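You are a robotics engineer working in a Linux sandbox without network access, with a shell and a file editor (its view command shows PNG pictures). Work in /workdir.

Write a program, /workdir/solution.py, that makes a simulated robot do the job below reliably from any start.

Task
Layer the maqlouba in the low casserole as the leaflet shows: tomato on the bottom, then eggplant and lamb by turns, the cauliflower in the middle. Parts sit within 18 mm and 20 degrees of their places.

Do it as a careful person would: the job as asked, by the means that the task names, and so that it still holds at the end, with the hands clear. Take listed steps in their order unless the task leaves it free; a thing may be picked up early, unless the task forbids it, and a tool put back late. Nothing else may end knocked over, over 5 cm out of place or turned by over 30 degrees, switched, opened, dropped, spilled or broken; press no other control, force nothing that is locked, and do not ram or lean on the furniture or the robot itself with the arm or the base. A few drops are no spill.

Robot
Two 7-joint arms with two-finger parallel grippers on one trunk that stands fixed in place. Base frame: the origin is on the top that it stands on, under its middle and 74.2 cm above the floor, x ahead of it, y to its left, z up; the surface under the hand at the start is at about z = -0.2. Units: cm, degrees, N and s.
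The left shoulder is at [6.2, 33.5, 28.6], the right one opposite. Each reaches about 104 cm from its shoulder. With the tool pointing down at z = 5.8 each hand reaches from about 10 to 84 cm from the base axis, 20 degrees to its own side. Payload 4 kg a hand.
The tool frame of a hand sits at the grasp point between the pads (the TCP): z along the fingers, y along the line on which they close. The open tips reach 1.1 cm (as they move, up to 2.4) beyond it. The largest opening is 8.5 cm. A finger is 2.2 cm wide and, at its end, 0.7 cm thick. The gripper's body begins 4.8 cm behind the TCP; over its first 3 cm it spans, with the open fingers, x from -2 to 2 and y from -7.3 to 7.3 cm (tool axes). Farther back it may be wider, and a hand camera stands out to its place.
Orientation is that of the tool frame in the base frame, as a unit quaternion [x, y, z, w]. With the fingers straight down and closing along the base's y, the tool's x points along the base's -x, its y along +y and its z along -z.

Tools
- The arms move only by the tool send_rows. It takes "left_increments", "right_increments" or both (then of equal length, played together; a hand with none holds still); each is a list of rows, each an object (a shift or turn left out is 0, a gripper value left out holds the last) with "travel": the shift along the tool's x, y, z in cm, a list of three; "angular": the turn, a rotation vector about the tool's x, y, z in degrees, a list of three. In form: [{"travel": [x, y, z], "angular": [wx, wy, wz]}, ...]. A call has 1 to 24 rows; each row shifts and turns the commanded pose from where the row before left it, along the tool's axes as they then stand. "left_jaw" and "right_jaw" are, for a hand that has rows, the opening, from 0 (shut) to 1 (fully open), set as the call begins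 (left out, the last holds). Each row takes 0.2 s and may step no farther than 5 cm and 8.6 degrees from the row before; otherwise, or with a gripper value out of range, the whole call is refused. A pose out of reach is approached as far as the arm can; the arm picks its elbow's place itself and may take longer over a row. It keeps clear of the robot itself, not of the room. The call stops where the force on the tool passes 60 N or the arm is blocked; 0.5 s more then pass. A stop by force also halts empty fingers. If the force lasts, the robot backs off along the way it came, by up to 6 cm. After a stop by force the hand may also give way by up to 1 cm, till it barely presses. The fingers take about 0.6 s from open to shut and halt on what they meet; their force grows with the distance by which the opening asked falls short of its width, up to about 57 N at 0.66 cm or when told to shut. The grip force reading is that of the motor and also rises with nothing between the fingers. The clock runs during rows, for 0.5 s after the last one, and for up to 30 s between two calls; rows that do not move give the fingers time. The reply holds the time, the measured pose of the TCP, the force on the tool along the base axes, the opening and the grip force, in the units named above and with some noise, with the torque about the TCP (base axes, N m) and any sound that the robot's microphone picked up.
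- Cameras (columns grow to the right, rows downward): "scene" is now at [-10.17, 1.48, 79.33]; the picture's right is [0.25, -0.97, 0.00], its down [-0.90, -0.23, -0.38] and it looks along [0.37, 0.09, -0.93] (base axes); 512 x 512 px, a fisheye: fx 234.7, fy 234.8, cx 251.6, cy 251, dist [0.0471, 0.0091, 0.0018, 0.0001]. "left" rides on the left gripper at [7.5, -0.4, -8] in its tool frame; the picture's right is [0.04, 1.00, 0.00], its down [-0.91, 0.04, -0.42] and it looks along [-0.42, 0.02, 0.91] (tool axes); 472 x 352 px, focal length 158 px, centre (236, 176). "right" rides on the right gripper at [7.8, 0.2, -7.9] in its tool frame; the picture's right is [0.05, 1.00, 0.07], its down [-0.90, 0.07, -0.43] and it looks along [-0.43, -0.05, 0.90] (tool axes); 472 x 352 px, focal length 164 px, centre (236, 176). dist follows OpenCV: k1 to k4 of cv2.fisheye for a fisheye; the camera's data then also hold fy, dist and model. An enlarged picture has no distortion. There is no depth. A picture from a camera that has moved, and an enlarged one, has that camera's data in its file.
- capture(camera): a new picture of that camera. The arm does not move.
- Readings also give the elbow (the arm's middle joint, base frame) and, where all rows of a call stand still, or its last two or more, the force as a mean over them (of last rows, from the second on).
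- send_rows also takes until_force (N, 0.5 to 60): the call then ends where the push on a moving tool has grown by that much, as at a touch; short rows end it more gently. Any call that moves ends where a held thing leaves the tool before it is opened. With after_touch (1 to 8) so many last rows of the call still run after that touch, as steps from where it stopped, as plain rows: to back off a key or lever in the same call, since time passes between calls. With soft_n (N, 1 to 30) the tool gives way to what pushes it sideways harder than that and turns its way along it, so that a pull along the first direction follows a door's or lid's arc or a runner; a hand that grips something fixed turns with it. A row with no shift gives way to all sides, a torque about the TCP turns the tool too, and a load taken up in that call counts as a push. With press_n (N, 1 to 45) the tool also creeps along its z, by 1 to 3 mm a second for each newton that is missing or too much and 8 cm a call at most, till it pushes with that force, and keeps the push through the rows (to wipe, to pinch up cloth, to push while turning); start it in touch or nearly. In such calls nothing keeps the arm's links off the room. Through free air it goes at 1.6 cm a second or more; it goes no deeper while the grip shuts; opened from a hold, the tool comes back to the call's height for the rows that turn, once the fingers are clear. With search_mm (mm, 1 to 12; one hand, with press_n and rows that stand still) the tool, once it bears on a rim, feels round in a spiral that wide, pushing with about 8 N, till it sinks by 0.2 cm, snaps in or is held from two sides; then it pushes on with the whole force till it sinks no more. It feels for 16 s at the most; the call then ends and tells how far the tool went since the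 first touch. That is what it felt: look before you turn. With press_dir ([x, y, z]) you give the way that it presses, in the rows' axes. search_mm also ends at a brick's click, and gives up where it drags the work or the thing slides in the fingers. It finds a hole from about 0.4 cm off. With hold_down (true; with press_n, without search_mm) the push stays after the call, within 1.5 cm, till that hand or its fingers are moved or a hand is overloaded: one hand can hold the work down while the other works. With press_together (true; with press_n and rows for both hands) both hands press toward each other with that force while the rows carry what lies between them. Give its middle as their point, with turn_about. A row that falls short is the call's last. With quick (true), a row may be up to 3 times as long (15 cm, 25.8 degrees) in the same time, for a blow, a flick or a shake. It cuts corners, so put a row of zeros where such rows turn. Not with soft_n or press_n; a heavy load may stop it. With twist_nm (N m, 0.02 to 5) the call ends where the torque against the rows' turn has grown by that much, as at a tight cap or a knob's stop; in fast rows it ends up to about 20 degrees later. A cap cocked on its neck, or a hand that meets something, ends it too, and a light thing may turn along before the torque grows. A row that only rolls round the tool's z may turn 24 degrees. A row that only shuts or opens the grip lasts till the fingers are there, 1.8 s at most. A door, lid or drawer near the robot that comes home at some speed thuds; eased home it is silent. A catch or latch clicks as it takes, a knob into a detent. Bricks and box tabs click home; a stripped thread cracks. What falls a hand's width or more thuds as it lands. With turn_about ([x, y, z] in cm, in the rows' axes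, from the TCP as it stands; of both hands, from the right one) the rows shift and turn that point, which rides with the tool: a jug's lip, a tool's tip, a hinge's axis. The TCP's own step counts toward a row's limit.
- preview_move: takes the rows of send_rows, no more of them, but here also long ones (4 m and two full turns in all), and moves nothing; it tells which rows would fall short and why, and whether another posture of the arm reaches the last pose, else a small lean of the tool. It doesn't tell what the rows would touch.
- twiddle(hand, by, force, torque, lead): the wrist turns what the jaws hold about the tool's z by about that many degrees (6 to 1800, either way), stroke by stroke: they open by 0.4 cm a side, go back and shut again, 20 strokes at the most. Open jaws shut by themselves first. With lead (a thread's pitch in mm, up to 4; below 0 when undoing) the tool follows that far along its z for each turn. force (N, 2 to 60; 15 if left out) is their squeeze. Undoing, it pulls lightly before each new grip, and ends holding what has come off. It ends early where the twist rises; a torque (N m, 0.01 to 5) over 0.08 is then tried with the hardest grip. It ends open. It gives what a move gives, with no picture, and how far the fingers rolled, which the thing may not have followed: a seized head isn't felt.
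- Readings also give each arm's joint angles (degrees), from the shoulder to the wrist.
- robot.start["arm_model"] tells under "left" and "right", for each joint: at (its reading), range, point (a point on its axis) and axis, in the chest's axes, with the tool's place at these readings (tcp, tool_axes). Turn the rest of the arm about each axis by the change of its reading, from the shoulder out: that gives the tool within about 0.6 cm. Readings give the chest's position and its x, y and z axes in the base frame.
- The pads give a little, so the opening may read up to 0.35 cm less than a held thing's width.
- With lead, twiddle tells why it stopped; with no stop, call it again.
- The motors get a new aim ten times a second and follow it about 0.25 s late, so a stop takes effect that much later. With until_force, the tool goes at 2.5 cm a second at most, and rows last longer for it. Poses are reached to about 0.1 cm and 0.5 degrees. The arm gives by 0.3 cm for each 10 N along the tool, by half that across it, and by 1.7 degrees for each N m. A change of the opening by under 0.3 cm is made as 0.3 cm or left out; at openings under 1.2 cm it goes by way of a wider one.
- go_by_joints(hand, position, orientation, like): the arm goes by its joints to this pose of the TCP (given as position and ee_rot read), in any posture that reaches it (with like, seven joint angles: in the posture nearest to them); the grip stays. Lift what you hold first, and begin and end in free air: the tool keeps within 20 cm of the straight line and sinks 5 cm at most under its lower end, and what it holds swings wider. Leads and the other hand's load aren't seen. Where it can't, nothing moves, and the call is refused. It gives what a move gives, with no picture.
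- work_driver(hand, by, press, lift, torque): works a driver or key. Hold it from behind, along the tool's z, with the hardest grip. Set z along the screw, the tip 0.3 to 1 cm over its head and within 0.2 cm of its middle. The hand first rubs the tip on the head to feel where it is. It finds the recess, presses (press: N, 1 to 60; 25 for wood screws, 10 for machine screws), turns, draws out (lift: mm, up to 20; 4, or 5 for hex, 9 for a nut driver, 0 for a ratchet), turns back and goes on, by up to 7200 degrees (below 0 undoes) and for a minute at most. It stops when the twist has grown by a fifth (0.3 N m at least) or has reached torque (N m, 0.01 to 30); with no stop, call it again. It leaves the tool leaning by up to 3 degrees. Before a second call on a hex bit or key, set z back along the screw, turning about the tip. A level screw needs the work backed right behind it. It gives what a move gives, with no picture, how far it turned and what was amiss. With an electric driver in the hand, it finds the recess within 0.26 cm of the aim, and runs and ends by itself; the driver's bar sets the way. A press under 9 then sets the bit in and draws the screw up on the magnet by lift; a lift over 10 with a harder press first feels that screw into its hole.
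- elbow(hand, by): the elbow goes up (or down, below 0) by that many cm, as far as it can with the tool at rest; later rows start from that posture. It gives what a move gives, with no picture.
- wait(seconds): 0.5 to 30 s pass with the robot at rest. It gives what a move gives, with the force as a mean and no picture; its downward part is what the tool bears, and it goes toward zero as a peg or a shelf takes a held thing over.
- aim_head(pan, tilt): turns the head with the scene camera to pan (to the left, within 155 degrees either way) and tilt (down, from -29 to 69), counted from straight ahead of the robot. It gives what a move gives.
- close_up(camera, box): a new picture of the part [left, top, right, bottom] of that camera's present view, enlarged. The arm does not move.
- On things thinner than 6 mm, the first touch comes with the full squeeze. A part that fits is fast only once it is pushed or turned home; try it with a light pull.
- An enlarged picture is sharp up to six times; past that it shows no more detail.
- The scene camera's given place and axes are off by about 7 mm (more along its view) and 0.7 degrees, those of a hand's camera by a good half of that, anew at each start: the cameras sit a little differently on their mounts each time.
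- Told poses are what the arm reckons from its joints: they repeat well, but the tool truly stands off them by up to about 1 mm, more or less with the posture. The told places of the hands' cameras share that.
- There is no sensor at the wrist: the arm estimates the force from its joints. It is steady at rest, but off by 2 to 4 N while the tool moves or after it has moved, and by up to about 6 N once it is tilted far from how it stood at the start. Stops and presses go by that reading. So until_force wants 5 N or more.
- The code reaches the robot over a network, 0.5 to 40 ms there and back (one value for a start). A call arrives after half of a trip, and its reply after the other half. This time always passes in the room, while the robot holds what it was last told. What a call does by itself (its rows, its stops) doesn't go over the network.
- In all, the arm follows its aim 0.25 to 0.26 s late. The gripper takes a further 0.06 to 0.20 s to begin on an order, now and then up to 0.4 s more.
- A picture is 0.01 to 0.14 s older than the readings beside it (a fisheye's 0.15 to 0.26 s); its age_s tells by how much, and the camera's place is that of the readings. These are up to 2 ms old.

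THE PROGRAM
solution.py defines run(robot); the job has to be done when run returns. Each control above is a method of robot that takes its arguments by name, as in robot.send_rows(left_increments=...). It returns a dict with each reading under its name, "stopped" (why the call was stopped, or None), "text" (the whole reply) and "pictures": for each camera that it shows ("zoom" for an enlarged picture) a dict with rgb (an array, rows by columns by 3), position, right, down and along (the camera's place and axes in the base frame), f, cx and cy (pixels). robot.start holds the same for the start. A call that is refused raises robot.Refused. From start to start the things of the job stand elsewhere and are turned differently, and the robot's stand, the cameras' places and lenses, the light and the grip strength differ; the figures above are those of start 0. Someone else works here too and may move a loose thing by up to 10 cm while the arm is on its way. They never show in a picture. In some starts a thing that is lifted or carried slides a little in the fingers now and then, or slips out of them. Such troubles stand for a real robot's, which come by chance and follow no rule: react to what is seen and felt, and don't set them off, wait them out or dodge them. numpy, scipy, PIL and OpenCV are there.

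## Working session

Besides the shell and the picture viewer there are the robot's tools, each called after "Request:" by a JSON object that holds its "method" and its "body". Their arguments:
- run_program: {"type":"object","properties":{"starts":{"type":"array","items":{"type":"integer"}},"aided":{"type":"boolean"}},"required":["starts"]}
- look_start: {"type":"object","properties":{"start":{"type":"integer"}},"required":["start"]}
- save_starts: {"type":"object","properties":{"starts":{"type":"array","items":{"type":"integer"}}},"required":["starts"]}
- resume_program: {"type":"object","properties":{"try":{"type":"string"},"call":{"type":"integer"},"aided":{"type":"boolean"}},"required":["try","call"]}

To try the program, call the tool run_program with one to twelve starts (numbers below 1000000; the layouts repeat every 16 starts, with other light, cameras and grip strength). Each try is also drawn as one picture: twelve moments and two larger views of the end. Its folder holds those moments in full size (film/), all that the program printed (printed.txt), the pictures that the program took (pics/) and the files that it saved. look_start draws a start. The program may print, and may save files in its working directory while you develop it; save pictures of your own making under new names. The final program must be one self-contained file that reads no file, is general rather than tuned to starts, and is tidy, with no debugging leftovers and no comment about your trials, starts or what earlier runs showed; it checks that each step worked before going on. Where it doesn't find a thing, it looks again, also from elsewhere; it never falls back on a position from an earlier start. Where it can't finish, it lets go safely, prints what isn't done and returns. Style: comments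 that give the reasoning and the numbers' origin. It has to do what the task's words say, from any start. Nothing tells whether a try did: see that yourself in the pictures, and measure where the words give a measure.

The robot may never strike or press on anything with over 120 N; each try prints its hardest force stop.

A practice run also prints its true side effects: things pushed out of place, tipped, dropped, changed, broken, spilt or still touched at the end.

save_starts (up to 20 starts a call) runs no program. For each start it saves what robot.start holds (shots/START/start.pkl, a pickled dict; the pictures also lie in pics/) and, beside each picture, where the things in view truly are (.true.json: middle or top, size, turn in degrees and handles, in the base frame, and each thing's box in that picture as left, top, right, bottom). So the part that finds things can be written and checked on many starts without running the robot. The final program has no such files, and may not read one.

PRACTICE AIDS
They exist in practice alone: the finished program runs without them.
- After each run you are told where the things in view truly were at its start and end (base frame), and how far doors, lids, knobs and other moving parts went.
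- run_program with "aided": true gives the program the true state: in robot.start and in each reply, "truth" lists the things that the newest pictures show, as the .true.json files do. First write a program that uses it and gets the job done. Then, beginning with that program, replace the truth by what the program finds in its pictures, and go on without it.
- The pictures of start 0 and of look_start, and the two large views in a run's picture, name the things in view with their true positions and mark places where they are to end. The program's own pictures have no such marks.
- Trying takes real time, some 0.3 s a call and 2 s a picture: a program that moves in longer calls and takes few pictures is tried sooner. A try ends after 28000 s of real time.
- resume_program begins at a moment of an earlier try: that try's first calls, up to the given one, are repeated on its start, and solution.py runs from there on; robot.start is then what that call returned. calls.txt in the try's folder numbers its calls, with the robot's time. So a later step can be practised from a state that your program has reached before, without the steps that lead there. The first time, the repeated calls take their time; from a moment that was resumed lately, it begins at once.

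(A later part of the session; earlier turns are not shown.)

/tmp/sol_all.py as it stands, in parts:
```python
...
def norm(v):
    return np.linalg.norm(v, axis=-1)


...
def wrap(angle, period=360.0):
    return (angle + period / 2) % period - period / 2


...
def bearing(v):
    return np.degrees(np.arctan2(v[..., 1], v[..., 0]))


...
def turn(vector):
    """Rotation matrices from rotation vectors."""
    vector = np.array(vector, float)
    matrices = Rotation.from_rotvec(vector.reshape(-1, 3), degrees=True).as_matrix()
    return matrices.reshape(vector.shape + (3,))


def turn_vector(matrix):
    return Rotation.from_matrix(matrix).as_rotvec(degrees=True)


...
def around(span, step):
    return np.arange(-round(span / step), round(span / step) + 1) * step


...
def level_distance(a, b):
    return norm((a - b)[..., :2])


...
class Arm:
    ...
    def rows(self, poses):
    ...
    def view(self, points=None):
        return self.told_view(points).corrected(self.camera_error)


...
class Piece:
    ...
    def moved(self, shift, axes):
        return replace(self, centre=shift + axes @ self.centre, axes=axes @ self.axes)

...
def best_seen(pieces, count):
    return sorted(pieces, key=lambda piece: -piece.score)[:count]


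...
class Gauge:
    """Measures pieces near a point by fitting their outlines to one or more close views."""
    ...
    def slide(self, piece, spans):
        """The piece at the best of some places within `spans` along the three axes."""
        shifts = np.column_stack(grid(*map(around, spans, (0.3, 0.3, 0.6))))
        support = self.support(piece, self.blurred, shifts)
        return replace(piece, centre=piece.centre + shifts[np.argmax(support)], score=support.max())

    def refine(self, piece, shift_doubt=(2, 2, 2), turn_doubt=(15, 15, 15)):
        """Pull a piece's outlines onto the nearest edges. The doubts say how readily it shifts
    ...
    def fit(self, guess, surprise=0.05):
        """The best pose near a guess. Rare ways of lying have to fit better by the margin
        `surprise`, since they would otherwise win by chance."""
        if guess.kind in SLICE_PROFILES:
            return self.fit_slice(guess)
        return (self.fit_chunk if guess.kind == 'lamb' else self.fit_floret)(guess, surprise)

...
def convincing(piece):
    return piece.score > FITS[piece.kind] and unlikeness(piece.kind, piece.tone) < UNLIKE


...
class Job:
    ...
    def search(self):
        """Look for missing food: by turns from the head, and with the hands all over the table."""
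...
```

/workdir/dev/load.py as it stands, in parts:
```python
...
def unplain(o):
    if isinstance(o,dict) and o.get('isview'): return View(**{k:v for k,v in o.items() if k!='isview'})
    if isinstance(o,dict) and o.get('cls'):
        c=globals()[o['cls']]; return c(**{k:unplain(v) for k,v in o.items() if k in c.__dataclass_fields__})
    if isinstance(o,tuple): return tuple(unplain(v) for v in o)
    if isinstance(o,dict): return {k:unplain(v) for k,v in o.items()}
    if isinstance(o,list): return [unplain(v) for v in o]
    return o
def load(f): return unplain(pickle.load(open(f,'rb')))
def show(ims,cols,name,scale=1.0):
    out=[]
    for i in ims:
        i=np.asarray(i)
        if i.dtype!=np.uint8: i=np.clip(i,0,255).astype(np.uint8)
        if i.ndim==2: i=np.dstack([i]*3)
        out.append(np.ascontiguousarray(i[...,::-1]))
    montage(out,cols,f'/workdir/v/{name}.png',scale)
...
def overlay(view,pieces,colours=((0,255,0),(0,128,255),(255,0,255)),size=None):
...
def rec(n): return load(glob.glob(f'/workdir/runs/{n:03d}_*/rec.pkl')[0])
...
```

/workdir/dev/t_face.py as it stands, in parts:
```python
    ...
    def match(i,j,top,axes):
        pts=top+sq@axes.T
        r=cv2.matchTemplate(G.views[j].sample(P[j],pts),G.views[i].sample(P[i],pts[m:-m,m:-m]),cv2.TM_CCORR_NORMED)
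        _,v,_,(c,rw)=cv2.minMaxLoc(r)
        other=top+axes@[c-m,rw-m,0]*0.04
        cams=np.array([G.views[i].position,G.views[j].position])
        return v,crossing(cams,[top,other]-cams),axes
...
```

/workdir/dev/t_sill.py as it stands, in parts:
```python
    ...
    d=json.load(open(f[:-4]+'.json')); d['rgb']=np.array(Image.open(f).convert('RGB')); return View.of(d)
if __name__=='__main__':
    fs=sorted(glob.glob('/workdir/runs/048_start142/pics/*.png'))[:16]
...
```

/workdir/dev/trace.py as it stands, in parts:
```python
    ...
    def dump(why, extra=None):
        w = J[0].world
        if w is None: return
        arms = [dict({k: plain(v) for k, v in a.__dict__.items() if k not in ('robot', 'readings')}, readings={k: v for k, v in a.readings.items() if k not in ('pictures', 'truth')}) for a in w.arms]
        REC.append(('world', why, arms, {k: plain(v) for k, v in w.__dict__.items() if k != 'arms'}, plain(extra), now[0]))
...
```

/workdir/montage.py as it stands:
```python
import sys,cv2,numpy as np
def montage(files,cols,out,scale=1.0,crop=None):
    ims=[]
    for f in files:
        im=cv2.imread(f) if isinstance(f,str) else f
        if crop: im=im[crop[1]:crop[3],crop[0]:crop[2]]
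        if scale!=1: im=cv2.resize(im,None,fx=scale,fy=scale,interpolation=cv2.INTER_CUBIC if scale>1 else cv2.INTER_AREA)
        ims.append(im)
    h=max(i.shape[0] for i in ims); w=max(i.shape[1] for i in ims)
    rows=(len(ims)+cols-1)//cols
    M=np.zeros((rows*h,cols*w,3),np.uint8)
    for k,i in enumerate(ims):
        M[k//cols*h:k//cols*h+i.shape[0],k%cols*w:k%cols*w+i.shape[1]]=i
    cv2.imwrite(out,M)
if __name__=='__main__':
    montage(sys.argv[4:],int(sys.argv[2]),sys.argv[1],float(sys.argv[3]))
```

View /workdir/v/sill.png

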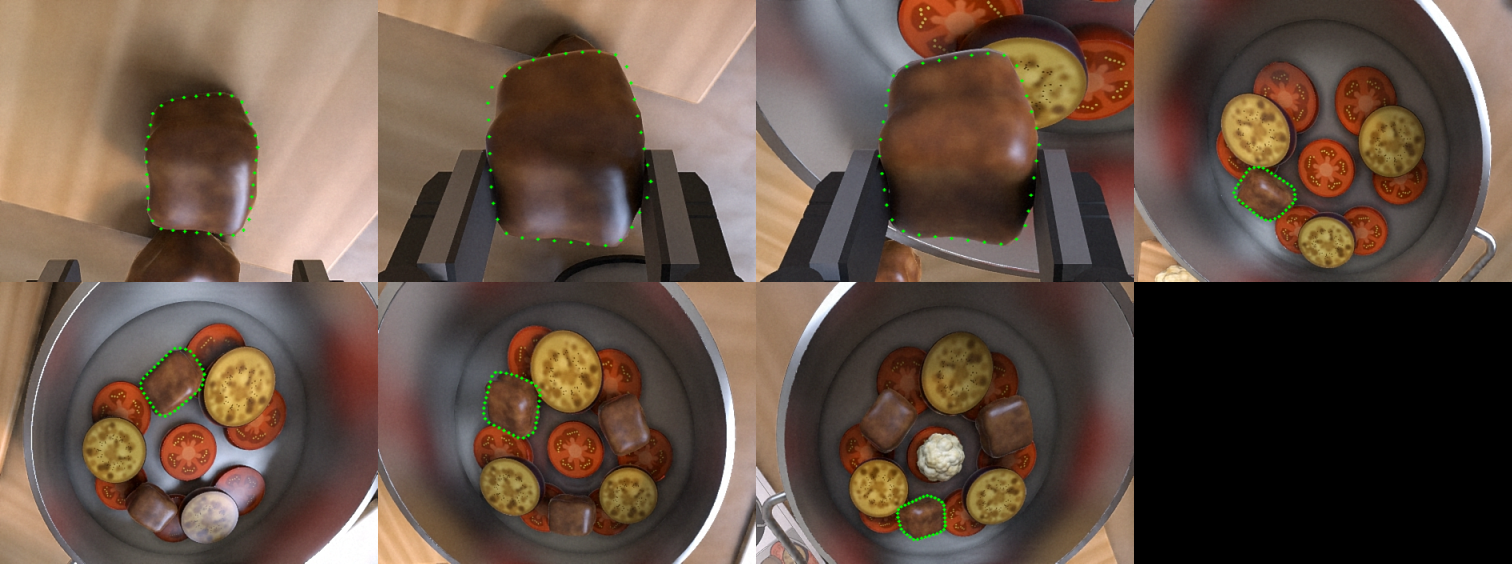

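```bash
cd /workdir && cat > dev/lambstat2.py <<'E'
import glob,re,sys,numpy as np
lo=int(sys.argv[1]); rows=[]
for f in sorted(glob.glob('/workdir/runs/0*/log.txt')):
    n=int(f.split('/')[-2][:3])
    if n<lo or n in (44,45): continue
    cur=None
    for l in open(f):
        if l.startswith('  grasp c'):
            m=re.match(r'  grasp c(\S+) w(\S+) o\S+ lean(\d+) dir\S+ held\[(.*?)\]',l)
            cur=dict(run=f.split('/')[-2],c=float(m[1]),w=float(m[2]),lean=int(m[3]),z=float(m[4].split()[2]),h=[],touch=[],rel=0,lamb=False,res='');rows.append(cur)
        elif cur is None: continue
        elif l.startswith('  hand'):
            m=re.search(r'r\[(.*?)\] (\w+) .* t(\d+) s(\S+)(?: err \[(.*?)\] T(\d+))?',l)
            cur['kind']=m[2]; cur['h'].append(f"s{m[4]} r{float(m[1].split()[1]):.0f} t{m[3]}"+(f"/T{m[6]} e{np.linalg.norm(np.array(m[5].split(),float)):.1f},{float(m[5].split()[2]):.1f}" if m[6] else ''))
        elif l.startswith('  release'): cur['rel']=1
        elif l.startswith('  touched') and cur['rel']: cur['touch'].append(l.split()[2])
        elif l.startswith('Trying'): cur['res']+=' ~'+l[14:45].strip()
        elif l.startswith('  review'): cur['res']+=' !'*('!' in l); cur=None
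        elif 'inspect' in l: cur['res']+=' (out)'; cur=None
L=[r for r in rows if r.get('kind')=='lamb']
for r in sorted(L,key=lambda r:(r['w']>4.25,min(float(h.split()[0][1:]) for h in r['h']))):
    if r['w']>4.25 or r['res'] or r['touch'] or min(float(h.split()[0][1:]) for h in r['h'])<.36: print(r['run'].replace('_start','/'),f"c{r['c']} w{r['w']} l{r['lean']} z{r['z']:.1f}",' | '.join(r['h']),r['touch'] or '',r['res'])
print(len(L),sum(r['w']>4.25 for r in L))
for k in ('toma','eggp','lamb','caul'): print(k,sum(r.get('kind')==k for r in rows),[r['touch'] for r in rows if r.get('kind')==k and r['touch']])
E
python dev/lambstat2.py 36 | cut -c1-190
```

```text
043/112 c1.81 w3.9 l15 z2.5 s0.43 r2 t2 | s0.08 r0 t0   ~the lamb isn't in the fingers. !
038/15 c0.52 w3.9 l8 z1.5 s0.10 r-0 t0   ~the lamb isn't in the fingers. (out)
043/109 c0.0 w3.7 l0 z1.5 s0.36 r1 t1 | s0.11 r1 t1   ~the lamb isn't in the fingers.
041/48 c1.26 w3.9 l15 z2.5 s0.15 r0 t0   ~the lamb isn't in the fingers. (out)
041/48 c1.34 w3.9 l15 z2.5 s0.16 r1 t1   ~the lamb isn't in the fingers. (out)
046/128 c0.31 w3.9 l15 z1.6 s0.16 r-1 t1   ~the lamb isn't in the fingers. (out)
043/103 c0.14 w4.0 l7 z1.5 s0.39 r3 t3 | s0.17 r-0 t0   ~the lamb isn't in the fingers. !
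039/10 c0.25 w3.5 l15 z1.9 s0.19 r0 t0/T0 e0.4,-0.0 | s0.33 r1 t1/T0 e0.2,0.1  
042/103 c0.16 w4.0 l7 z1.5 s0.24 r1 t1 | s0.27 r-0 t0  
046/133 c0.47 w3.9 l7 z1.5 s0.27 r1 t1 | s0.24 r1 t1  
038/7 c0.66 w4.0 l15 z1.6 s0.39 r1 t1 | s0.25 r1 t1  
040/45 c0.0 w3.7 l0 z1.5 s0.25 r1 t1 | s0.41 r1 t1  
043/111 c0.0 w3.9 l0 z1.4 s0.26 r-1 t1   ~the lamb isn't in the fingers. (out)
046/135 c0.31 w4.0 l8 z1.5 s0.30 r-1 t1 | s0.26 r-0 t0  
041/48 c1.3 w3.9 l15 z2.5 s0.29 r1 t1   ~the lamb isn't in the fingers. (out)
046/133 c0.0 w3.9 l0 z1.4 s0.35 r2 t2 | s0.30 r2 t2  
043/111 c0.0 w3.9 l0 z1.4 s0.44 r1 t1 | s0.31 r-9 t9   ~the lamb isn't in the fingers.
048/144 c0.32 w3.9 l15 z1.6 s0.48 r1 t1 | s0.31 r2 t2  
039/29 c0.0 w3.7 l0 z1.5 s0.32 r1 t1 | s0.38 r1 t1  
043/112 c0.31 w3.9 l15 z1.6 s0.40 r0 t0 | s0.32 r2 t2  
043/111 c0.06 w3.9 l8 z1.5 s0.33 r0 t0 | s0.43 r1 t1  
043/111 c0.44 w3.9 l0 z1.4 s0.34 r1 t1 | s0.43 r1 t1  
046/135 c1.45 w4.0 l8 z2.4 s0.40 r-1 t1 | s0.35 r2 t2  
040/48 c0.44 w3.9 l17 z1.6 s0.38 r2 t169/T171 e0.3,-0.0 | s0.37 r1 t179/T178 e0.2,0.1   (out)
041/48 c2.15 w3.3 l23 z1.9 s0.42 r-1 t100 | s0.41 r1 t82   (out)
038/12 c0.83 w3.8 l8 z2.5 s0.48 r2 t2 | s0.46 r2 t2   ~no path is free. ~no path is free. ~no path is free. ~no path is free. ~no path is free. ~no path is free. ~no path is free.
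040/22 c0.02 w3.8 l0 z1.4 s0.52 r2 t2 | s0.47 r1 t1   ~stopped in row 1 (left hand): t
040/48 c1.52 w3.9 l12 z1.5 s0.52 r0 t170 | s0.47 r-1 t159   (out)
040/48 c1.3 w3.9 l29 z1.8 s0.48 r1 t167 | s0.52 r1 t179   (out)
038/3 c0.77 w4.8 l7 z2.3 s0.08 r0 t0   ~stopped in row 3 (left hand): t ~the lamb isn't in the fingers. (out)
043/103 c0.25 w5.0 l15 z1.5 s0.58 r-0 t0 | s0.09 r0 t0   ~the lamb isn't in the fingers.
041/48 c1.17 w4.9 l15 z2.4 s0.10 r-0 t0/T102 e10.2,9.5   ~the lamb isn't in the fingers. (out)
043/111 c1.1 w4.8 l15 z1.5 s0.13 r-0 t0   ~the lamb isn't in the fingers. (out)
043/111 c0.89 w4.8 l15 z1.5 s0.16 r0 t0   ~the lamb isn't in the fingers. (out)
040/48 c2.02 w4.3 l25 z1.7 s0.17 r0 t169/T171 e11.2,11.1   ~the lamb isn't in the fingers. (out)
048/144 c0.56 w4.9 l22 z1.6 s0.19 r-0 t0/T36 e0.5,0.2 | s0.18 r0 t0/T36 e1.2,0.4   !
040/48 c2.8 w4.3 l25 z1.7 s0.20 r2 t168/T171 e10.8,10.7   ~the lamb isn't in the fingers. (out)
038/7 c0.76 w5.0 l7 z2.2 s0.56 r-0 t0 | s0.23 r-0 t0  
039/9 c1.26 w4.9 l23 z2.4 s0.23 r-0 t0   ~the lamb isn't in the fingers. (out)
046/128 c0.56 w4.9 l23 z1.6 s0.23 r-0 t0 | s0.24 r1 t1  
042/103 c0.76 w5.0 l7 z2.2 s0.47 r0 t0 | s0.24 r-0 t0   ~the lamb isn't in the fingers.
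042/103 c0.63 w5.0 l23 z1.2 s0.27 r0 t87   (out)
039/10 c0.75 w4.4 l0 z2.4 s0.52 r0 t0 | s0.29 r0 t0  
039/9 c0.76 w4.9 l7 z2.2 s0.30 r-0 t0 | s0.32 r1 t1  
043/109 c2.64 w4.6 l14 z2.5 s0.30 r0 t9/T0 e0.1,-0.0 | s0.35 r-1 t1/T9 e0.1,-0.1  
043/109 c0.71 w4.6 l22 z1.7 s0.31 r-2 t2 | s0.40 r-1 t1  
043/110 c0.25 w5.0 l15 z1.4 s0.56 r1 t1 | s0.32 r-0 t0   ~the lamb isn't in the fingers.
040/48 c2.29 w4.3 l23 z1.7 s0.41 r-0 t180/T171 e0.5,0.4 | s0.33 r0 t180/T171 e0.4,0.3   (out)
042/103 c0.61 w5.0 l23 z1.2 s0.34 r1 t86   (out)
046/133 c3.75 w4.9 l0 z0.9 s0.34 r0 t80 | s0.49 r1 t19  
041/48 c2.3 w4.9 l23 z2.0 s0.36 r1 t80 | s0.55 r3 t7   (out)
042/103 c0.69 w5.0 l23 z1.2 s0.36 r0 t95   (out)
042/101 c8.05 w4.9 l8 z1.0 s0.50 r0 t80 | s0.37 r1 t19  
046/126 c0.16 w5.0 l7 z1.3 s0.37 r0 t0 | s0.41 r1 t1  
038/12 c2.71 w4.8 l38 z1.6 s0.54 r-0 t0 | s0.38 r1 t1  
046/126 c0.06 w5.0 l8 z1.3 s0.39 r-0 t0 | s0.38 r-0 t0  
039/9 c0.76 w4.9 l7 z2.2 s0.46 r1 t1 | s0.39 r-0 t0  
040/19 c0.7 w4.8 l0 z2.2 s0.46 r-0 t0 | s0.39 r0 t10  
040/22 c0.9 w4.8 l7 z2.3 s0.50 r-1 t1 | s0.40 r-1 t1  
040/45 c0.7 w4.6 l0 z2.3 s0.53 r-0 t0 | s0.40 r-0 t0  
042/103 c0.67 w5.0 l15 z1.1 s0.46 r-1 t94 | s0.40 r-0 t70   (out)
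046/130 c0.65 w4.7 l22 z1.7 s0.54 r1 t1 | s0.40 r-1 t1 | s0.48 r3 t3 | s0.53 r0 t10  
041/28 c1.65 w4.8 l14 z2.3 s0.42 r-0 t9/T0 e0.1,-0.1 | s0.41 r0 t0/T9 e0.2,0.0  
042/103 c0.76 w5.0 l15 z1.1 s0.41 r1 t97 | s0.57 r-1 t79   (out)
048/144 c6.9 w4.9 l24 z2.4 s0.41 r-2 t29/T22 e0.3,-0.2 | s0.53 r-1 t1/T9 e0.2,-0.1   (out)
042/106 c0.76 w4.4 l0 z2.4 s0.54 r-0 t0 | s0.42 r0 t0  
043/110 c1.7 w5.0 l28 z1.5 s0.42 r1 t168 | s0.50 r-0 t90   (out)
046/135 c0.25 w5.0 l15 z1.4 s0.42 r1 t1 | s0.45 r0 t10  
040/45 c1.56 w4.6 l15 z2.5 s0.50 r0 t0/T0 e0.2,0.1 | s0.43 r0 t0/T0 e0.1,0.1  
040/48 c1.52 w4.9 l15 z2.4 s0.57 r1 t1 | s0.43 r0 t0  
041/61 c1.77 w4.6 l15 z2.5 s0.43 r-0 t0/T0 e0.1,0.1 | s0.45 r0 t0/T0 e0.3,0.1  
042/103 c2.9 w5.0 l29 z1.5 s0.43 r0 t171 | s0.44 r-0 t100   (out)
043/110 c0.0 w5.0 l0 z1.2 s0.52 r-1 t1 | s0.43 r-1 t1  
043/110 c1.66 w5.0 l38 z1.3 s0.43 r-1 t99 | s0.53 r1 t9   (out)
043/111 c1.45 w4.8 l22 z1.6 s0.50 r2 t2 | s0.43 r1 t1  
046/134 c5.02 w4.8 l30 z1.6 s0.59 r2 t2 | s0.43 r1 t11  
038/3 c0.95 w4.8 l15 z2.4 s0.49 r-0 t0 | s0.44 r-0 t0  
039/2 c0.7 w4.7 l0 z2.2 s0.52 r-1 t0 | s0.44 r0 t10  
039/4 c1.25 w4.8 l15 z1.5 s0.44 r-0 t0 | s0.57 r1 t1  
040/24 c0.95 w4.9 l15 z2.4 s0.46 r-1 t1 | s0.44 r0 t0  
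042/102 c0.92 w4.8 l0 z2.2 s0.51 r-0 t0 | s0.44 r-0 t10  
042/105 c0.76 w4.9 l7 z2.2 s0.44 r0 t0 | s0.54 r-0 t0  
038/14 c0.76 w5.0 l7 z2.2 s0.45 r0 t0 | s0.55 r0 t0  
038/14 c0.97 w5.0 l15 z2.3 s0.61 r0 t0 | s0.45 r-0 t0  
042/103 c4.79 w5.1 l13 z2.2 s0.45 r2 t170 | s0.50 r2 t178   (out)
042/104 c0.87 w4.8 l7 z2.3 s0.45 r-2 t2 | s0.50 r-0 t0  
039/13 c0.7 w4.7 l0 z2.2 s0.53 r0 t0 | s0.46 r0 t0  
041/23 c0.76 w5.0 l7 z2.2 s0.51 r0 t0 | s0.46 r0 t0  
041/23 c0.76 w5.0 l7 z2.2 s0.46 r0 t0 | s0.50 r0 t0  
041/31 c0.79 w4.8 l8 z2.3 s0.55 r-1 t1 | s0.46 r-0 t0  
038/8 c1.0 w4.9 l15 z2.4 s0.47 r0 t0 | s0.51 r-1 t1  
039/11 c0.7 w4.5 l0 z2.3 s0.48 r-0 t0 | s0.56 r-0 t10  
039/13 c1.67 w4.7 l15 z2.5 s0.52 r-1 t1/T0 e0.2,0.1 | s0.48 r0 t0/T1 e0.3,0.2  
039/29 c0.7 w4.6 l0 z2.3 s0.48 r-0 t0 | s0.50 r-0 t0  
039/6 c0.95 w4.8 l7 z2.3 s0.48 r-2 t2 | s0.56 r-1 t1  
039/6 c2.85 w4.8 l30 z2.4 s0.61 r2 t2 | s0.48 r-0 t0  
039/9 c1.26 w4.9 l22 z2.4 s0.48 r-0 t0 | s0.53 r2 t2  
042/107 c0.7 w4.5 l0 z2.3 s0.49 r-0 t0 | s0.48 r0 t0  
046/125 c0.25 w4.6 l15 z1.6 s0.48 r1 t1 | s0.52 r2 t2  
046/127 c0.56 w4.8 l22 z1.6 s0.48 r-0 t0 | s0.54 r1 t1  
039/11 c0.85 w4.5 l7 z2.4 s0.51 r-0 t0/T0 e0.1,0.1 | s0.49 r-0 t0/T0 e0.2,0.2  
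040/24 c1.97 w4.9 l30 z2.3 s0.51 r0 t0 | s0.49 r0 t0  
041/25 c1.28 w4.9 l23 z2.4 s0.50 r1 t1 | s0.49 r1 t1  
042/105 c1.29 w4.9 l22 z2.4 s0.61 r1 t1 | s0.49 r0 t0  
046/124 c1.36 w4.8 l15 z1.6 s0.52 r0 t0 | s0.49 r0 t0  
046/132 c0.61 w4.9 l23 z1.6 s0.52 r-1 t1 | s0.49 r1 t1  
039/29 c1.37 w4.6 l15 z2.5 s0.52 r-0 t0/T0 e0.2,0.1 | s0.50 r-1 t9/T10 e0.3,0.3  
042/100 c0.76 w4.9 l8 z2.2 s0.56 r0 t0 | s0.50 r1 t1  
042/102 c2.33 w4.8 l38 z2.3 s0.57 r1 t1 | s0.50 r-1 t1  
042/103 c0.7 w5.0 l23 z1.2 s0.50 r-2 t93   (out)
042/103 c2.04 w5.0 l23 z1.2 s0.50 r-2 t94   (out)
039/10 c1.09 w4.4 l7 z2.5 s0.51 r0 t0 | s0.52 r0 t0  
039/4 c0.76 w4.9 l8 z2.2 s0.55 r-0 t0 | s0.51 r0 t0  
041/61 c0.7 w4.6 l0 z2.3 s0.51 r-1 t1 | s0.51 r-0 t10  
042/104 c0.56 w4.8 l23 z1.6 s0.62 r-0 t0 | s0.51 r0 t0  
042/104 c2.07 w4.8 l30 z2.3 s0.53 r-0 t0 | s0.51 r1 t1  
042/107 c0.86 w4.5 l7 z2.5 s0.58 r0 t0 | s0.51 r-0 t0  
043/103 c6.1 w4.3 l35 z1.7 s0.63 r-0 t99 | s0.51 r0 t9   ~no more tomato was in sight. !
043/109 c0.73 w4.6 l23 z1.7 s0.51 r-1 t1 | s0.54 r-0 t0  
043/112 c1.3 w4.9 l0 z2.1 s0.51 r-0 t0  
038/7 c1.08 w5.0 l15 z2.3 s0.52 r0 t0 | s0.53 r0 t0  
040/22 c2.86 w4.8 l30 z2.4 s0.58 r2 t2/T0 e0.2,0.0 | s0.52 r0 t0/T2 e0.3,0.1  
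040/5 c5.7 w4.9 l8 z1.0 s0.52 r-0 t80/T80 e0.1,0.1 | s0.55 r1 t19/T20 e0.2,0.1  
042/100 c1.33 w4.9 l22 z2.4 s0.55 r-1 t1 | s0.52 r1 t1  
042/103 c0.68 w5.0 l23 z1.2 s0.52 r-2 t94   (out)
038/14 c2.17 w5.0 l30 z2.3 s0.64 r1 t1 | s0.53 r-0 t0  
039/2 c1.9 w4.7 l23 z2.5 s0.55 r-0 t0 | s0.53 r1 t1  
040/4 c0.76 w4.9 l8 z2.2 s0.53 r0 t0 | s0.54 r0 t0  
040/4 c1.13 w4.9 l15 z2.4 s0.58 r-1 t1 | s0.53 r2 t2  
042/103 c0.68 w5.0 l23 z1.2 s0.53 r-1 t94   (out)
042/103 c0.63 w5.0 l23 z1.2 s0.53 r-0 t88   (out)
046/125 c3.56 w4.6 l37 z1.7 s0.53 r0 t0 | s0.54 r1 t9  
046/126 c1.56 w5.0 l38 z1.5 s0.53 r-1 t1 | s0.54 r-1 t9  
042/103 c0.71 w5.0 l23 z1.2 s0.54 r-0 t86   (out)
042/103 c0.62 w5.0 l23 z1.2 s0.55 r-0 t85   (out)
043/110 c1.48 w5.0 l30 z1.6 s0.61 r-0 t0 | s0.56 r0 t0 | s0.55 r1 t1  
042/103 c0.62 w5.0 l23 z1.2 s0.57 r-0 t85   ~stopped in row 1 (right hand): (out)
203 108
toma 412 [['0.28'], ['0.16'], ['0.2'], ['0.16'], ['0.17'], ['0.03'], ['0.3'], ['0.31'], ['0.23'], ['0.25'], ['0.27'], ['0.26'], ['0.13'], ['0.09'], ['0.19'], ['0.17'], ['0.06'], ['0.33'], ['
eggp 171 [['0.18'], ['0.21'], ['0.2']]
lamb 203 []
caul 61 []
```

```bash
cd /workdir/dev && cat > t_swing.py <<'E'
from load import *
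def hands(lo=38):
    for f in sorted(glob.glob('/workdir/runs/0*/rec.pkl')):
        n=int(f.split('/')[-2][:3])
        if n<lo: continue
        R=pickle.load(open(f,'rb'))
        for k,r in enumerate(R):
            if r[0]=='hand' and len(r[1])==6:
                yield f.split('/')[-2].replace('_start','/'),k,unplain(r[1]),r[2]
if __name__=='__main__':
    H=list(hands()); pickle.dump([(a,b,[[ {**v.__dict__,'cls':'View'} for v in c[0]],{**c[1].__dict__,'cls':'Piece'},{**c[2].__dict__,'cls':'Piece'},*c[3:]],d) for a,b,c,d in H],open('/tmp/hands.pkl','wb'))
    print(len(H))
    ims=[]
    for name,k,([v],h,r,pos,ax,sq),T in H:
        d=r.centre-h.centre; rot=turn_vector(r.axes@h.axes.T)
        if convincing(r) and (abs(d[0])>.55 or abs(d[2])>.3 or abs(rot[1])>7): print(name,k,h.kind[:4],d,rot.round(),round(r.score,2),'z',round(pos[2]))
        if h.kind=='lamb' and .17<r.score<.3 and int(name[:3]) not in (44,45):
            im=cv2.resize(overlay(v,[r]),(266,200)); cv2.putText(im,f'{name} {k} {r.score:.2f}',(3,12),0,.45,(0,255,0)); ims.append(im)
    show(ims,6,'sill')
E
python t_swing.py | paste - - | sed -E 's/ +/ /g'
```

```text
2053	039/10 24 toma [ 0.03 -0.07 0.18] [0. 7. 0.] 0.74 z 13
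039/13 24 toma [-0.33 -0.03 -0.61] [ 0. -4. -0.] 0.42 z 13	040/19 4 toma [ 0.03 -0.06 0.3 ] [-0. 3. 0.] 0.76 z 13
040/4 53 eggp [-0.02 -0.01 0.33] [-0. 1. 0.] 0.66 z 14	040/45 4 toma [ 0.68 -0.04 0.62] [0. 4. 0.] 0.85 z 13
040/45 51 toma [-0.15 -0.05 0.43] [-0. 4. 0.] 0.75 z 13	040/48 46 eggp [-0.61 0.05 0.02] [ 0. -5. -0.] 0.77 z 14
040/48 93 lamb [ 0.19 -0.12 -0.47] [ 0. -0. 0.] 0.41 z 14	040/49 72 lamb [-0.51 0.01 0.49] [ 0. -1. -0.] 0.5 z 13
041/48 47 eggp [-0.64 0.1 -0.07] [-0. -4. 0.] 0.81 z 14	041/48 95 lamb [ 0.72 -0.08 0.14] [ 0. 1. -0.] 0.41 z 14
042/100 59 eggp [ 0.37 -0.08 0.49] [-0. 1. 0.] 0.66 z 14	042/106 71 lamb [ 0.81 0.04 -0.48] [-0. 0. 0.] 0.42 z 13
043/103 111 lamb [-0.4 0.13 0.53] [ 0. 0. -0.] 0.51 z 13	043/108 44 toma [ 0.03 -0.09 -0.3 ] [ 0. -2. -0.] 0.57 z 14
043/111 85 lamb [ 0.66 -0.02 0.6 ] [-0. -9. -0.] 0.31 z 14	044/103 8 toma [0.13 0.12 0.62] [-0. -1. 0.] 0.79 z 13
044/109 23 toma [-1.02 0.02 0.14] [ 0. -9. -0.] 0.44 z 13	044/109 124 caul [0.96 0.07 0. ] [-0. -0. 0.] 0.3 z 13
044/109 125 caul [-0.72 0.03 0. ] [-0. 0. 0.] 0.41 z 13	044/111 105 lamb [-0.33 0.07 0.72] [0. 0. 0.] 0.4 z 14
044/111 121 lamb [-0.45 0.03 0.71] [-0. 1. 0.] 0.42 z 14	044/111 122 lamb [-0.04 -0.05 0.53] [-0. -1. 0.] 0.45 z 14
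044/112 11 toma [ 0.06 -0.01 0.48] [-0. 0. 0.] 0.75 z 14	044/112 38 toma [ 0.14 -0.01 0.31] [ 0. 2. -0.] 0.64 z 14
045/103 74 eggp [ 0.14 -0.1 -0.09] [-0. 8. 0.] 0.72 z 13	045/103 96 lamb [0.68 0.03 0.01] [-0. 1. -0.] 0.38 z 13
045/112 88 caul [-0.6 0.03 -0. ] [-0. -0. 0.] 0.29 z 14	045/48 46 eggp [-0.58 0.06 -0. ] [ 0. -4. -0.] 0.78 z 14
045/48 97 lamb [-0.24 -0.1 0.44] [-0. -2. 0.] 0.45 z 14	046/124 44 toma [-1.05 0.17 0.5 ] [ 0. -6. -0.] 0.62 z 14
046/128 45 toma [-0.6 -0.07 0.18] [ 0. 1. -0.] 0.65 z 14	046/128 50 eggp [ 1.8 -0.02 -0.13] [ 0. 12. 0.] 0.62 z 14
046/131 69 lamb [-0.45 0.12 0.45] [-0. -0. 0.] 0.39 z 13	046/133 80 lamb [-0.13 -0.03 -0.46] [-0. 1. 0.] 0.49 z 14
046/135 77 lamb [-0.39 -0.03 0.49] [0. 0. 0.] 0.45 z 13	048/144 52 eggp [-0.7 0.06 -0. ] [-0. -6. 0.] 0.79 z 14
048/144 82 lamb [-1.16 0.18 0.51] [ 0. -2. -0.] 0.41 z 14	
```

View /workdir/v/sill.png

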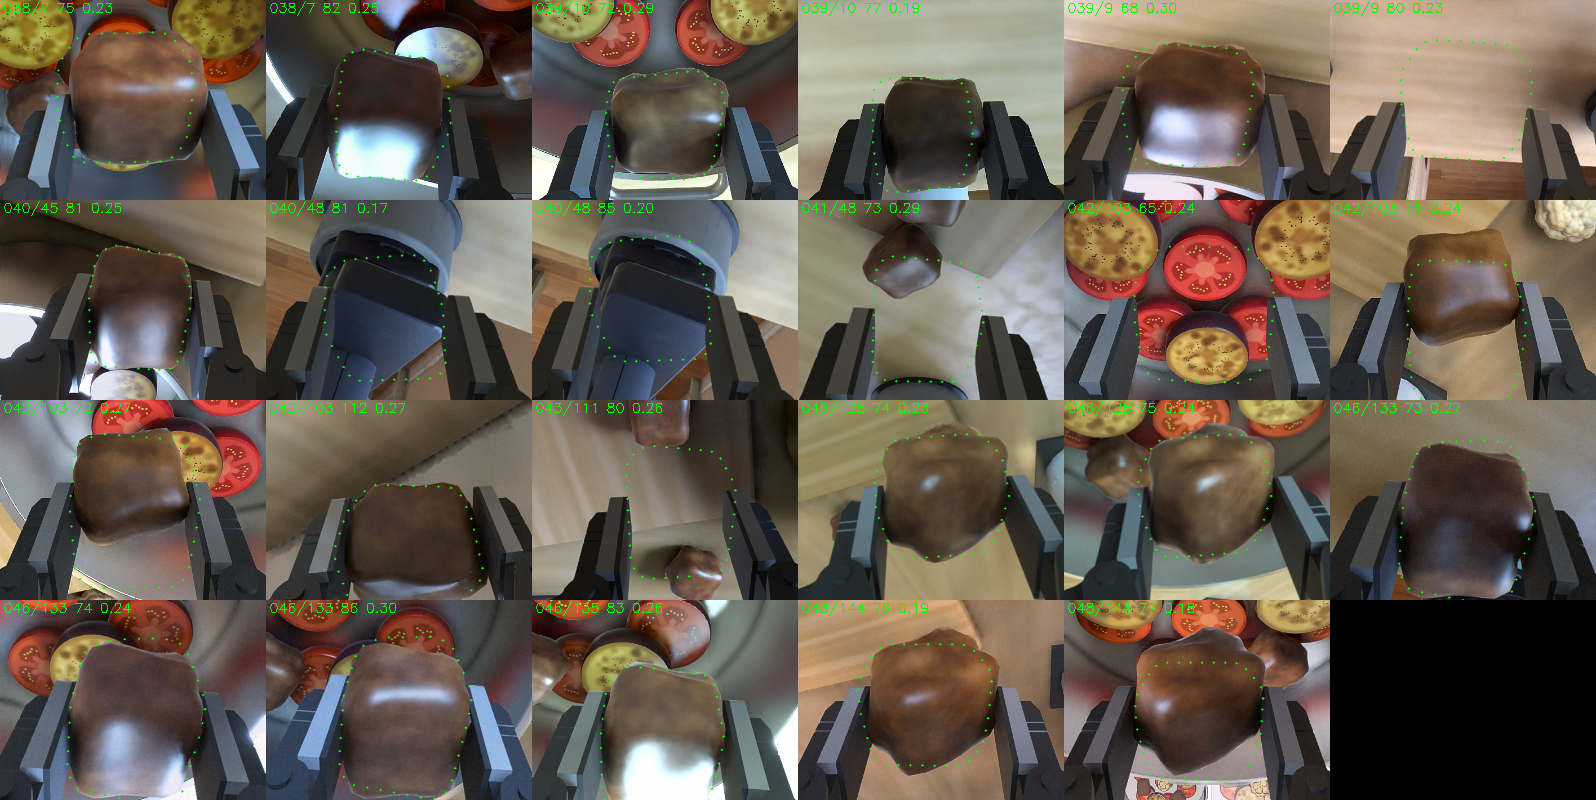

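```bash
cd /workdir/dev && cat > t_swing2.py <<'E'
from load import *
from multiprocessing import Pool
H=[(a,b,unplain(c),d) for a,b,c,d in pickle.load(open('/tmp/hands.pkl','rb')) if c[1]['kind']=='lamb']
def fih(view, held, squash, yd, td, span):
    stretch = squash ** np.array([-0.4, 1, -0.4])
    gauge = Gauge([replace(view, position=held.centre + (view.position - held.centre) / stretch, axes=stretch[:, None] * view.axes)], held.centre)
    depth=.6
    starts = [(held, 0.0)]
    for angle in around(24, 8):
        swung = replace(held, axes=turn([0, angle, 0]) @ held.axes)
        starts.append((gauge.slide(swung, (span, 0.3*(yd>.1), depth)), 0.08 + abs(angle) / 100))
    fits = [(gauge.refine(start, (1, yd, depth / 4), (td, 3, td)), margin) for start, margin in starts]
    return max(fits, key=lambda fit: fit[0].score - fit[1])[0]
def one(i):
    name,k,([v],h,r,pos,ax,sq),T=H[i]
    return [fih(v,h,sq,*a) for a in ((.1,.3,1.5),(.3,3,2.1),(.3,1.5,2.1))]
if __name__=='__main__':
    with Pool(2) as P: R=P.map(one,range(len(H)),8)
    pickle.dump([[{**p.__dict__,'cls':'Piece'} for p in r] for r in R],open('/tmp/fih.pkl','wb'))
    S=np.array([[p.score for p in r] for r in R]); print(len(S),np.percentile(S,[10,15,25,50],axis=0))
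    E=[]
    for (name,k,([v],h,r,pos,ax,sq),T),ps in zip(H,R):
        T=[t for t in T if t['name'].startswith('lamb')]
        if T and ps[0].score>.3:
            t=min(T,key=lambda t:norm(r.moved(pos,ax).centre-t['centre']))
            if norm(r.moved(pos,ax).centre-t['centre'])<2: E.append([[level_distance(q.centre,np.array(t['centre'])),abs(q.centre[2]-t['centre'][2]),abs(q.tilt-t['tilt']),abs(wrap(bearing(q.axes[:,0])-t['yaw'],180))*(t['tilt']<30)] for q in (p.moved(pos,ax) for p in ps)])
    E=np.array(E); print(len(E)); print(np.median(E,0)); print(np.percentile(E,95,axis=0))
    ims=[]
    for i in np.argsort(S[:,1]):
        if .2<S[i,1]<.385:
            name,k,([v],h,r,pos,ax,sq),T=H[i]
            im=cv2.resize(overlay(v,[R[i][1]]),(200,150)); cv2.putText(im,f'{name} {k} {S[i,1]:.2f}',(3,12),0,.45,(0,255,0)); ims.append(im)
    show(ims,8,'sill')
E
time python t_swing2.py
```

```text
457 [[0.26 0.31 0.29]
 [0.33 0.37 0.36]
 [0.39 0.43 0.42]
 [0.46 0.49 0.48]]
265
[[0.1  0.09 0.71 0.76]
 [0.1  0.09 0.94 0.71]
 [0.1  0.09 0.74 0.63]]
[[0.27 0.23 6.28 2.81]
 [0.27 0.24 5.61 2.13]
 [0.27 0.22 5.41 2.36]]
real	1m33.114s
user	2m51.999s
sys	0m8.107s
```

View /workdir/v/sill.png

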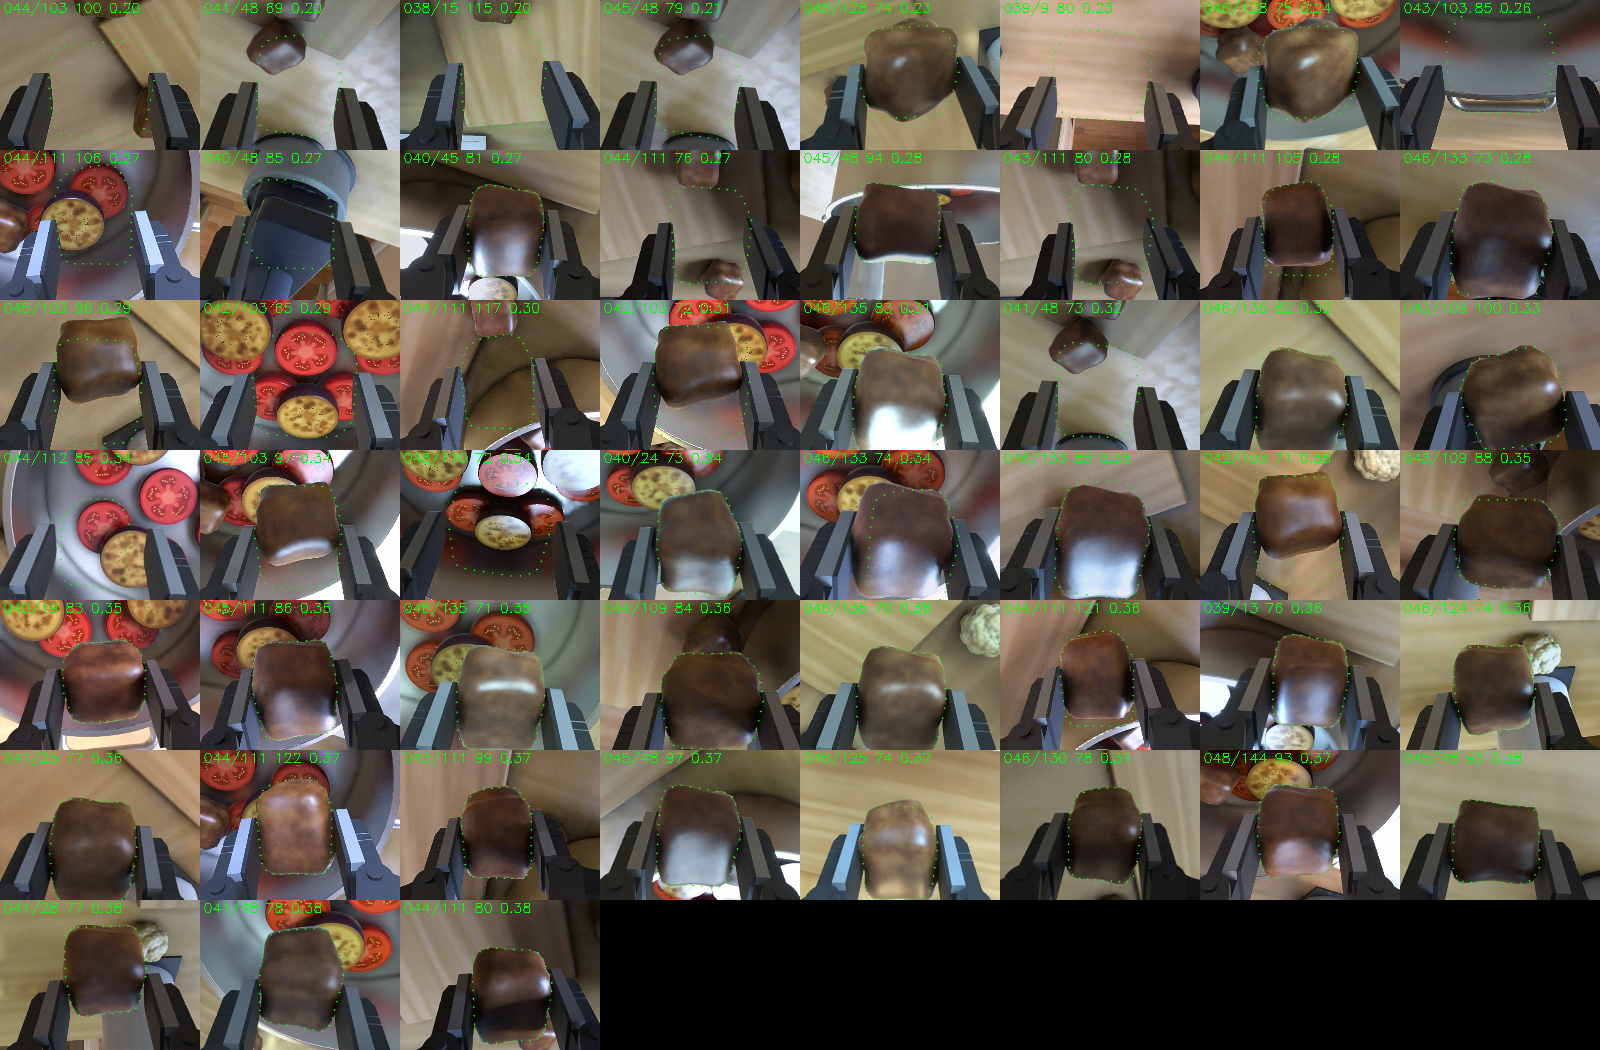

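```bash
cd /workdir/dev && cat > t_swing3.py <<'E'
from t_swing2 import *
def wide(view, held, squash):
    stretch = squash ** np.array([-0.4, 1, -0.4])
    gauge = Gauge([replace(view, position=held.centre + (view.position - held.centre) / stretch, axes=stretch[:, None] * view.axes)], held.centre)
    out=[gauge.refine(held,(1,.3,.15),(3,3,3))]
    for rots in ([(0,0,0)],[(0,a,0) for a in (-16,-8,8,16)],[(0,a*s,0) for a in (24,32,40,48,56) for s in (1,-1)],[(a,b,c) for a in around(30,15) for b in around(45,15) for c in around(30,15) if a or c]):
        st=best_seen([gauge.slide(replace(held, axes=turn(r) @ held.axes),(2.1,.3,.6)) for r in rots],4)
        out.append(best_seen([gauge.refine(s,(1,.3,.15),(3,3,3)) for s in st],1)[0])
    return out
def one(i):
    name,k,([v],h,r,pos,ax,sq),T=H[i]
    return wide(v,h,sq)
if __name__=='__main__':
    with Pool(2) as P: R=P.map(one,range(len(H)),8)
    pickle.dump([[{**p.__dict__,'cls':'Piece'} for p in r] for r in R],open('/tmp/fih.pkl','wb'))
    S=np.array([[p.score for p in r] for r in R]); gain=S[:,2:].max(1)-S[:,:2].max(1)
    ims=[]
    for i in np.argsort(-gain)[:32]:
        name,k,([v],h,r,pos,ax,sq),T=H[i]
        b=R[i][2+np.argmax(S[i,2:])]
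        T=[t for t in T if t['name'].startswith('lamb')]; t=min(T,key=lambda t:norm(r.moved(pos,ax).centre-t['centre'])) if T else None
        print(name,k,S[i],turn_vector(b.axes@h.axes.T).round(),round(h.moved(pos,ax).tilt),round(b.moved(pos,ax).tilt),t and (t['tilt'],round(norm(b.moved(pos,ax).centre-t['centre']),1).item()))
        im=cv2.resize(overlay(v,[b]),(200,150)); cv2.putText(im,f'{name} {k} {gain[i]:.2f}',(3,12),0,.45,(0,255,0)); ims.append(im)
    show(ims,8,'sill')
E
time python t_swing3.py
```

```text
048/144 77 [0.18 0.21 0.22 0.28 0.52] [ 29. -15. -13.] 0 36 (36, 0.1)
044/111 105 [0.28 0.24 0.41 0.49 0.51] [-14. -29.  -3.] 0 32 (36, 0.2)
048/144 76 [0.15 0.21 0.25 0.29 0.44] [ 31. -29. -13.] 0 44 (36, 0.2)
043/109 82 [0.11 0.1  0.21 0.33 0.3 ] [-1. 57. -0.] 0 57 (0, 15.0)
043/111 109 [0.12 0.12 0.17 0.27 0.33] [ 0. 45. 30.] 0 45 (0, 10.7)
043/112 72 [0.05 0.12 0.19 0.24 0.33] [-13.  46.  14.] 0 49 (0, 8.6)
040/48 85 [0.1  0.16 0.27 0.29 0.36] [-16.  28.   1.] 169 151 (171, 12.1)
043/111 105 [0.15 0.11 0.13 0.28 0.34] [-16.  45.   0.] 0 48 (0, 11.6)
046/128 74 [0.23 0.25 0.32 0.29 0.43] [ 30. -16. -13.] 0 36 None
043/103 85 [0.09 0.15 0.32 0.21 0.24] [  1. -17.  -1.] 0 17 (102, 21.8)
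044/111 81 [0.16 0.19 0.28 0.34 0.35] [-0. 29. 16.] 0 29 (23, 10.1)
045/48 94 [0.28 0.26 0.41 0.28 0.43] [16.  1. 15.] 0 3 (9, 0.8)
045/103 96 [0.29 0.36 0.35 0.52 0.49] [ 4. 39. -1.] 0 40 (34, 0.4)
044/111 121 [0.36 0.39 0.45 0.54 0.49] [ -2. -24.  -0.] 0 24 (25, 0.1)
040/19 83 [0.35 0.35 0.47 0.49 0.46] [-1. 31. -1.] 10 41 (10, 0.5)
044/103 106 [0.14 0.16 0.23 0.25 0.3 ] [ 31.   0. -29.] 0 35 (113, 9.3)
040/22 72 [0.41 0.41 0.55 0.5  0.43] [ 2. 15.  2.] 0 15 (1, 0.7)
045/48 71 [0.16 0.13 0.24 0.28 0.3 ] [ -0.  30. -15.] 0 30 (0, 8.8)
041/48 65 [0.18 0.14 0.24 0.29 0.31] [ 29. -30.  -1.] 0 41 (0, 8.3)
042/103 72 [0.21 0.31 0.25 0.37 0.44] [15. 46. 11.] 0 48 None
043/109 100 [0.33 0.33 0.34 0.46 0.45] [ -1. -31.  -0.] 9 28 (0, 0.2)
045/111 75 [0.15 0.15 0.25 0.16 0.28] [-30. -45. -16.] 0 55 (0, 9.5)
045/48 75 [0.17 0.17 0.2  0.28 0.3 ] [ -0.  30. -14.] 0 30 (0, 8.8)
043/103 92 [0.09 0.14 0.2  0.17 0.26] [ 0. 14. 14.] 0 15 (82, 11.4)
045/111 71 [0.15 0.15 0.22 0.24 0.27] [-14.  15.  13.] 0 20 (0, 9.0)
038/3 72 [0.13 0.17 0.23 0.23 0.3 ] [-17.  44.  30.] 0 48 (0, 8.8)
044/109 78 [0.16 0.23 0.28 0.35 0.29] [-1. 40. -0.] 0 40 (0, 14.3)
042/103 98 [0.44 0.46 0.56 0.46 0.58] [16.  1. 12.] 171 154 None
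045/103 86 [0.18 0.18 0.2  0.26 0.3 ] [15. 16. 32.] 0 19 (0, 8.9)
045/111 91 [0.15 0.16 0.26 0.27 0.27] [ 1. 56. -0.] 0 56 (0, 11.8)
046/130 78 [0.37 0.37 0.49 0.44 0.39] [-1. 16.  1.] 0 16 None
046/133 79 [0.39 0.39 0.5  0.37 0.43] [ 0. -8. -0.] 80 88 None
real	1m22.429s
user	2m38.168s
sys	0m3.108s
```

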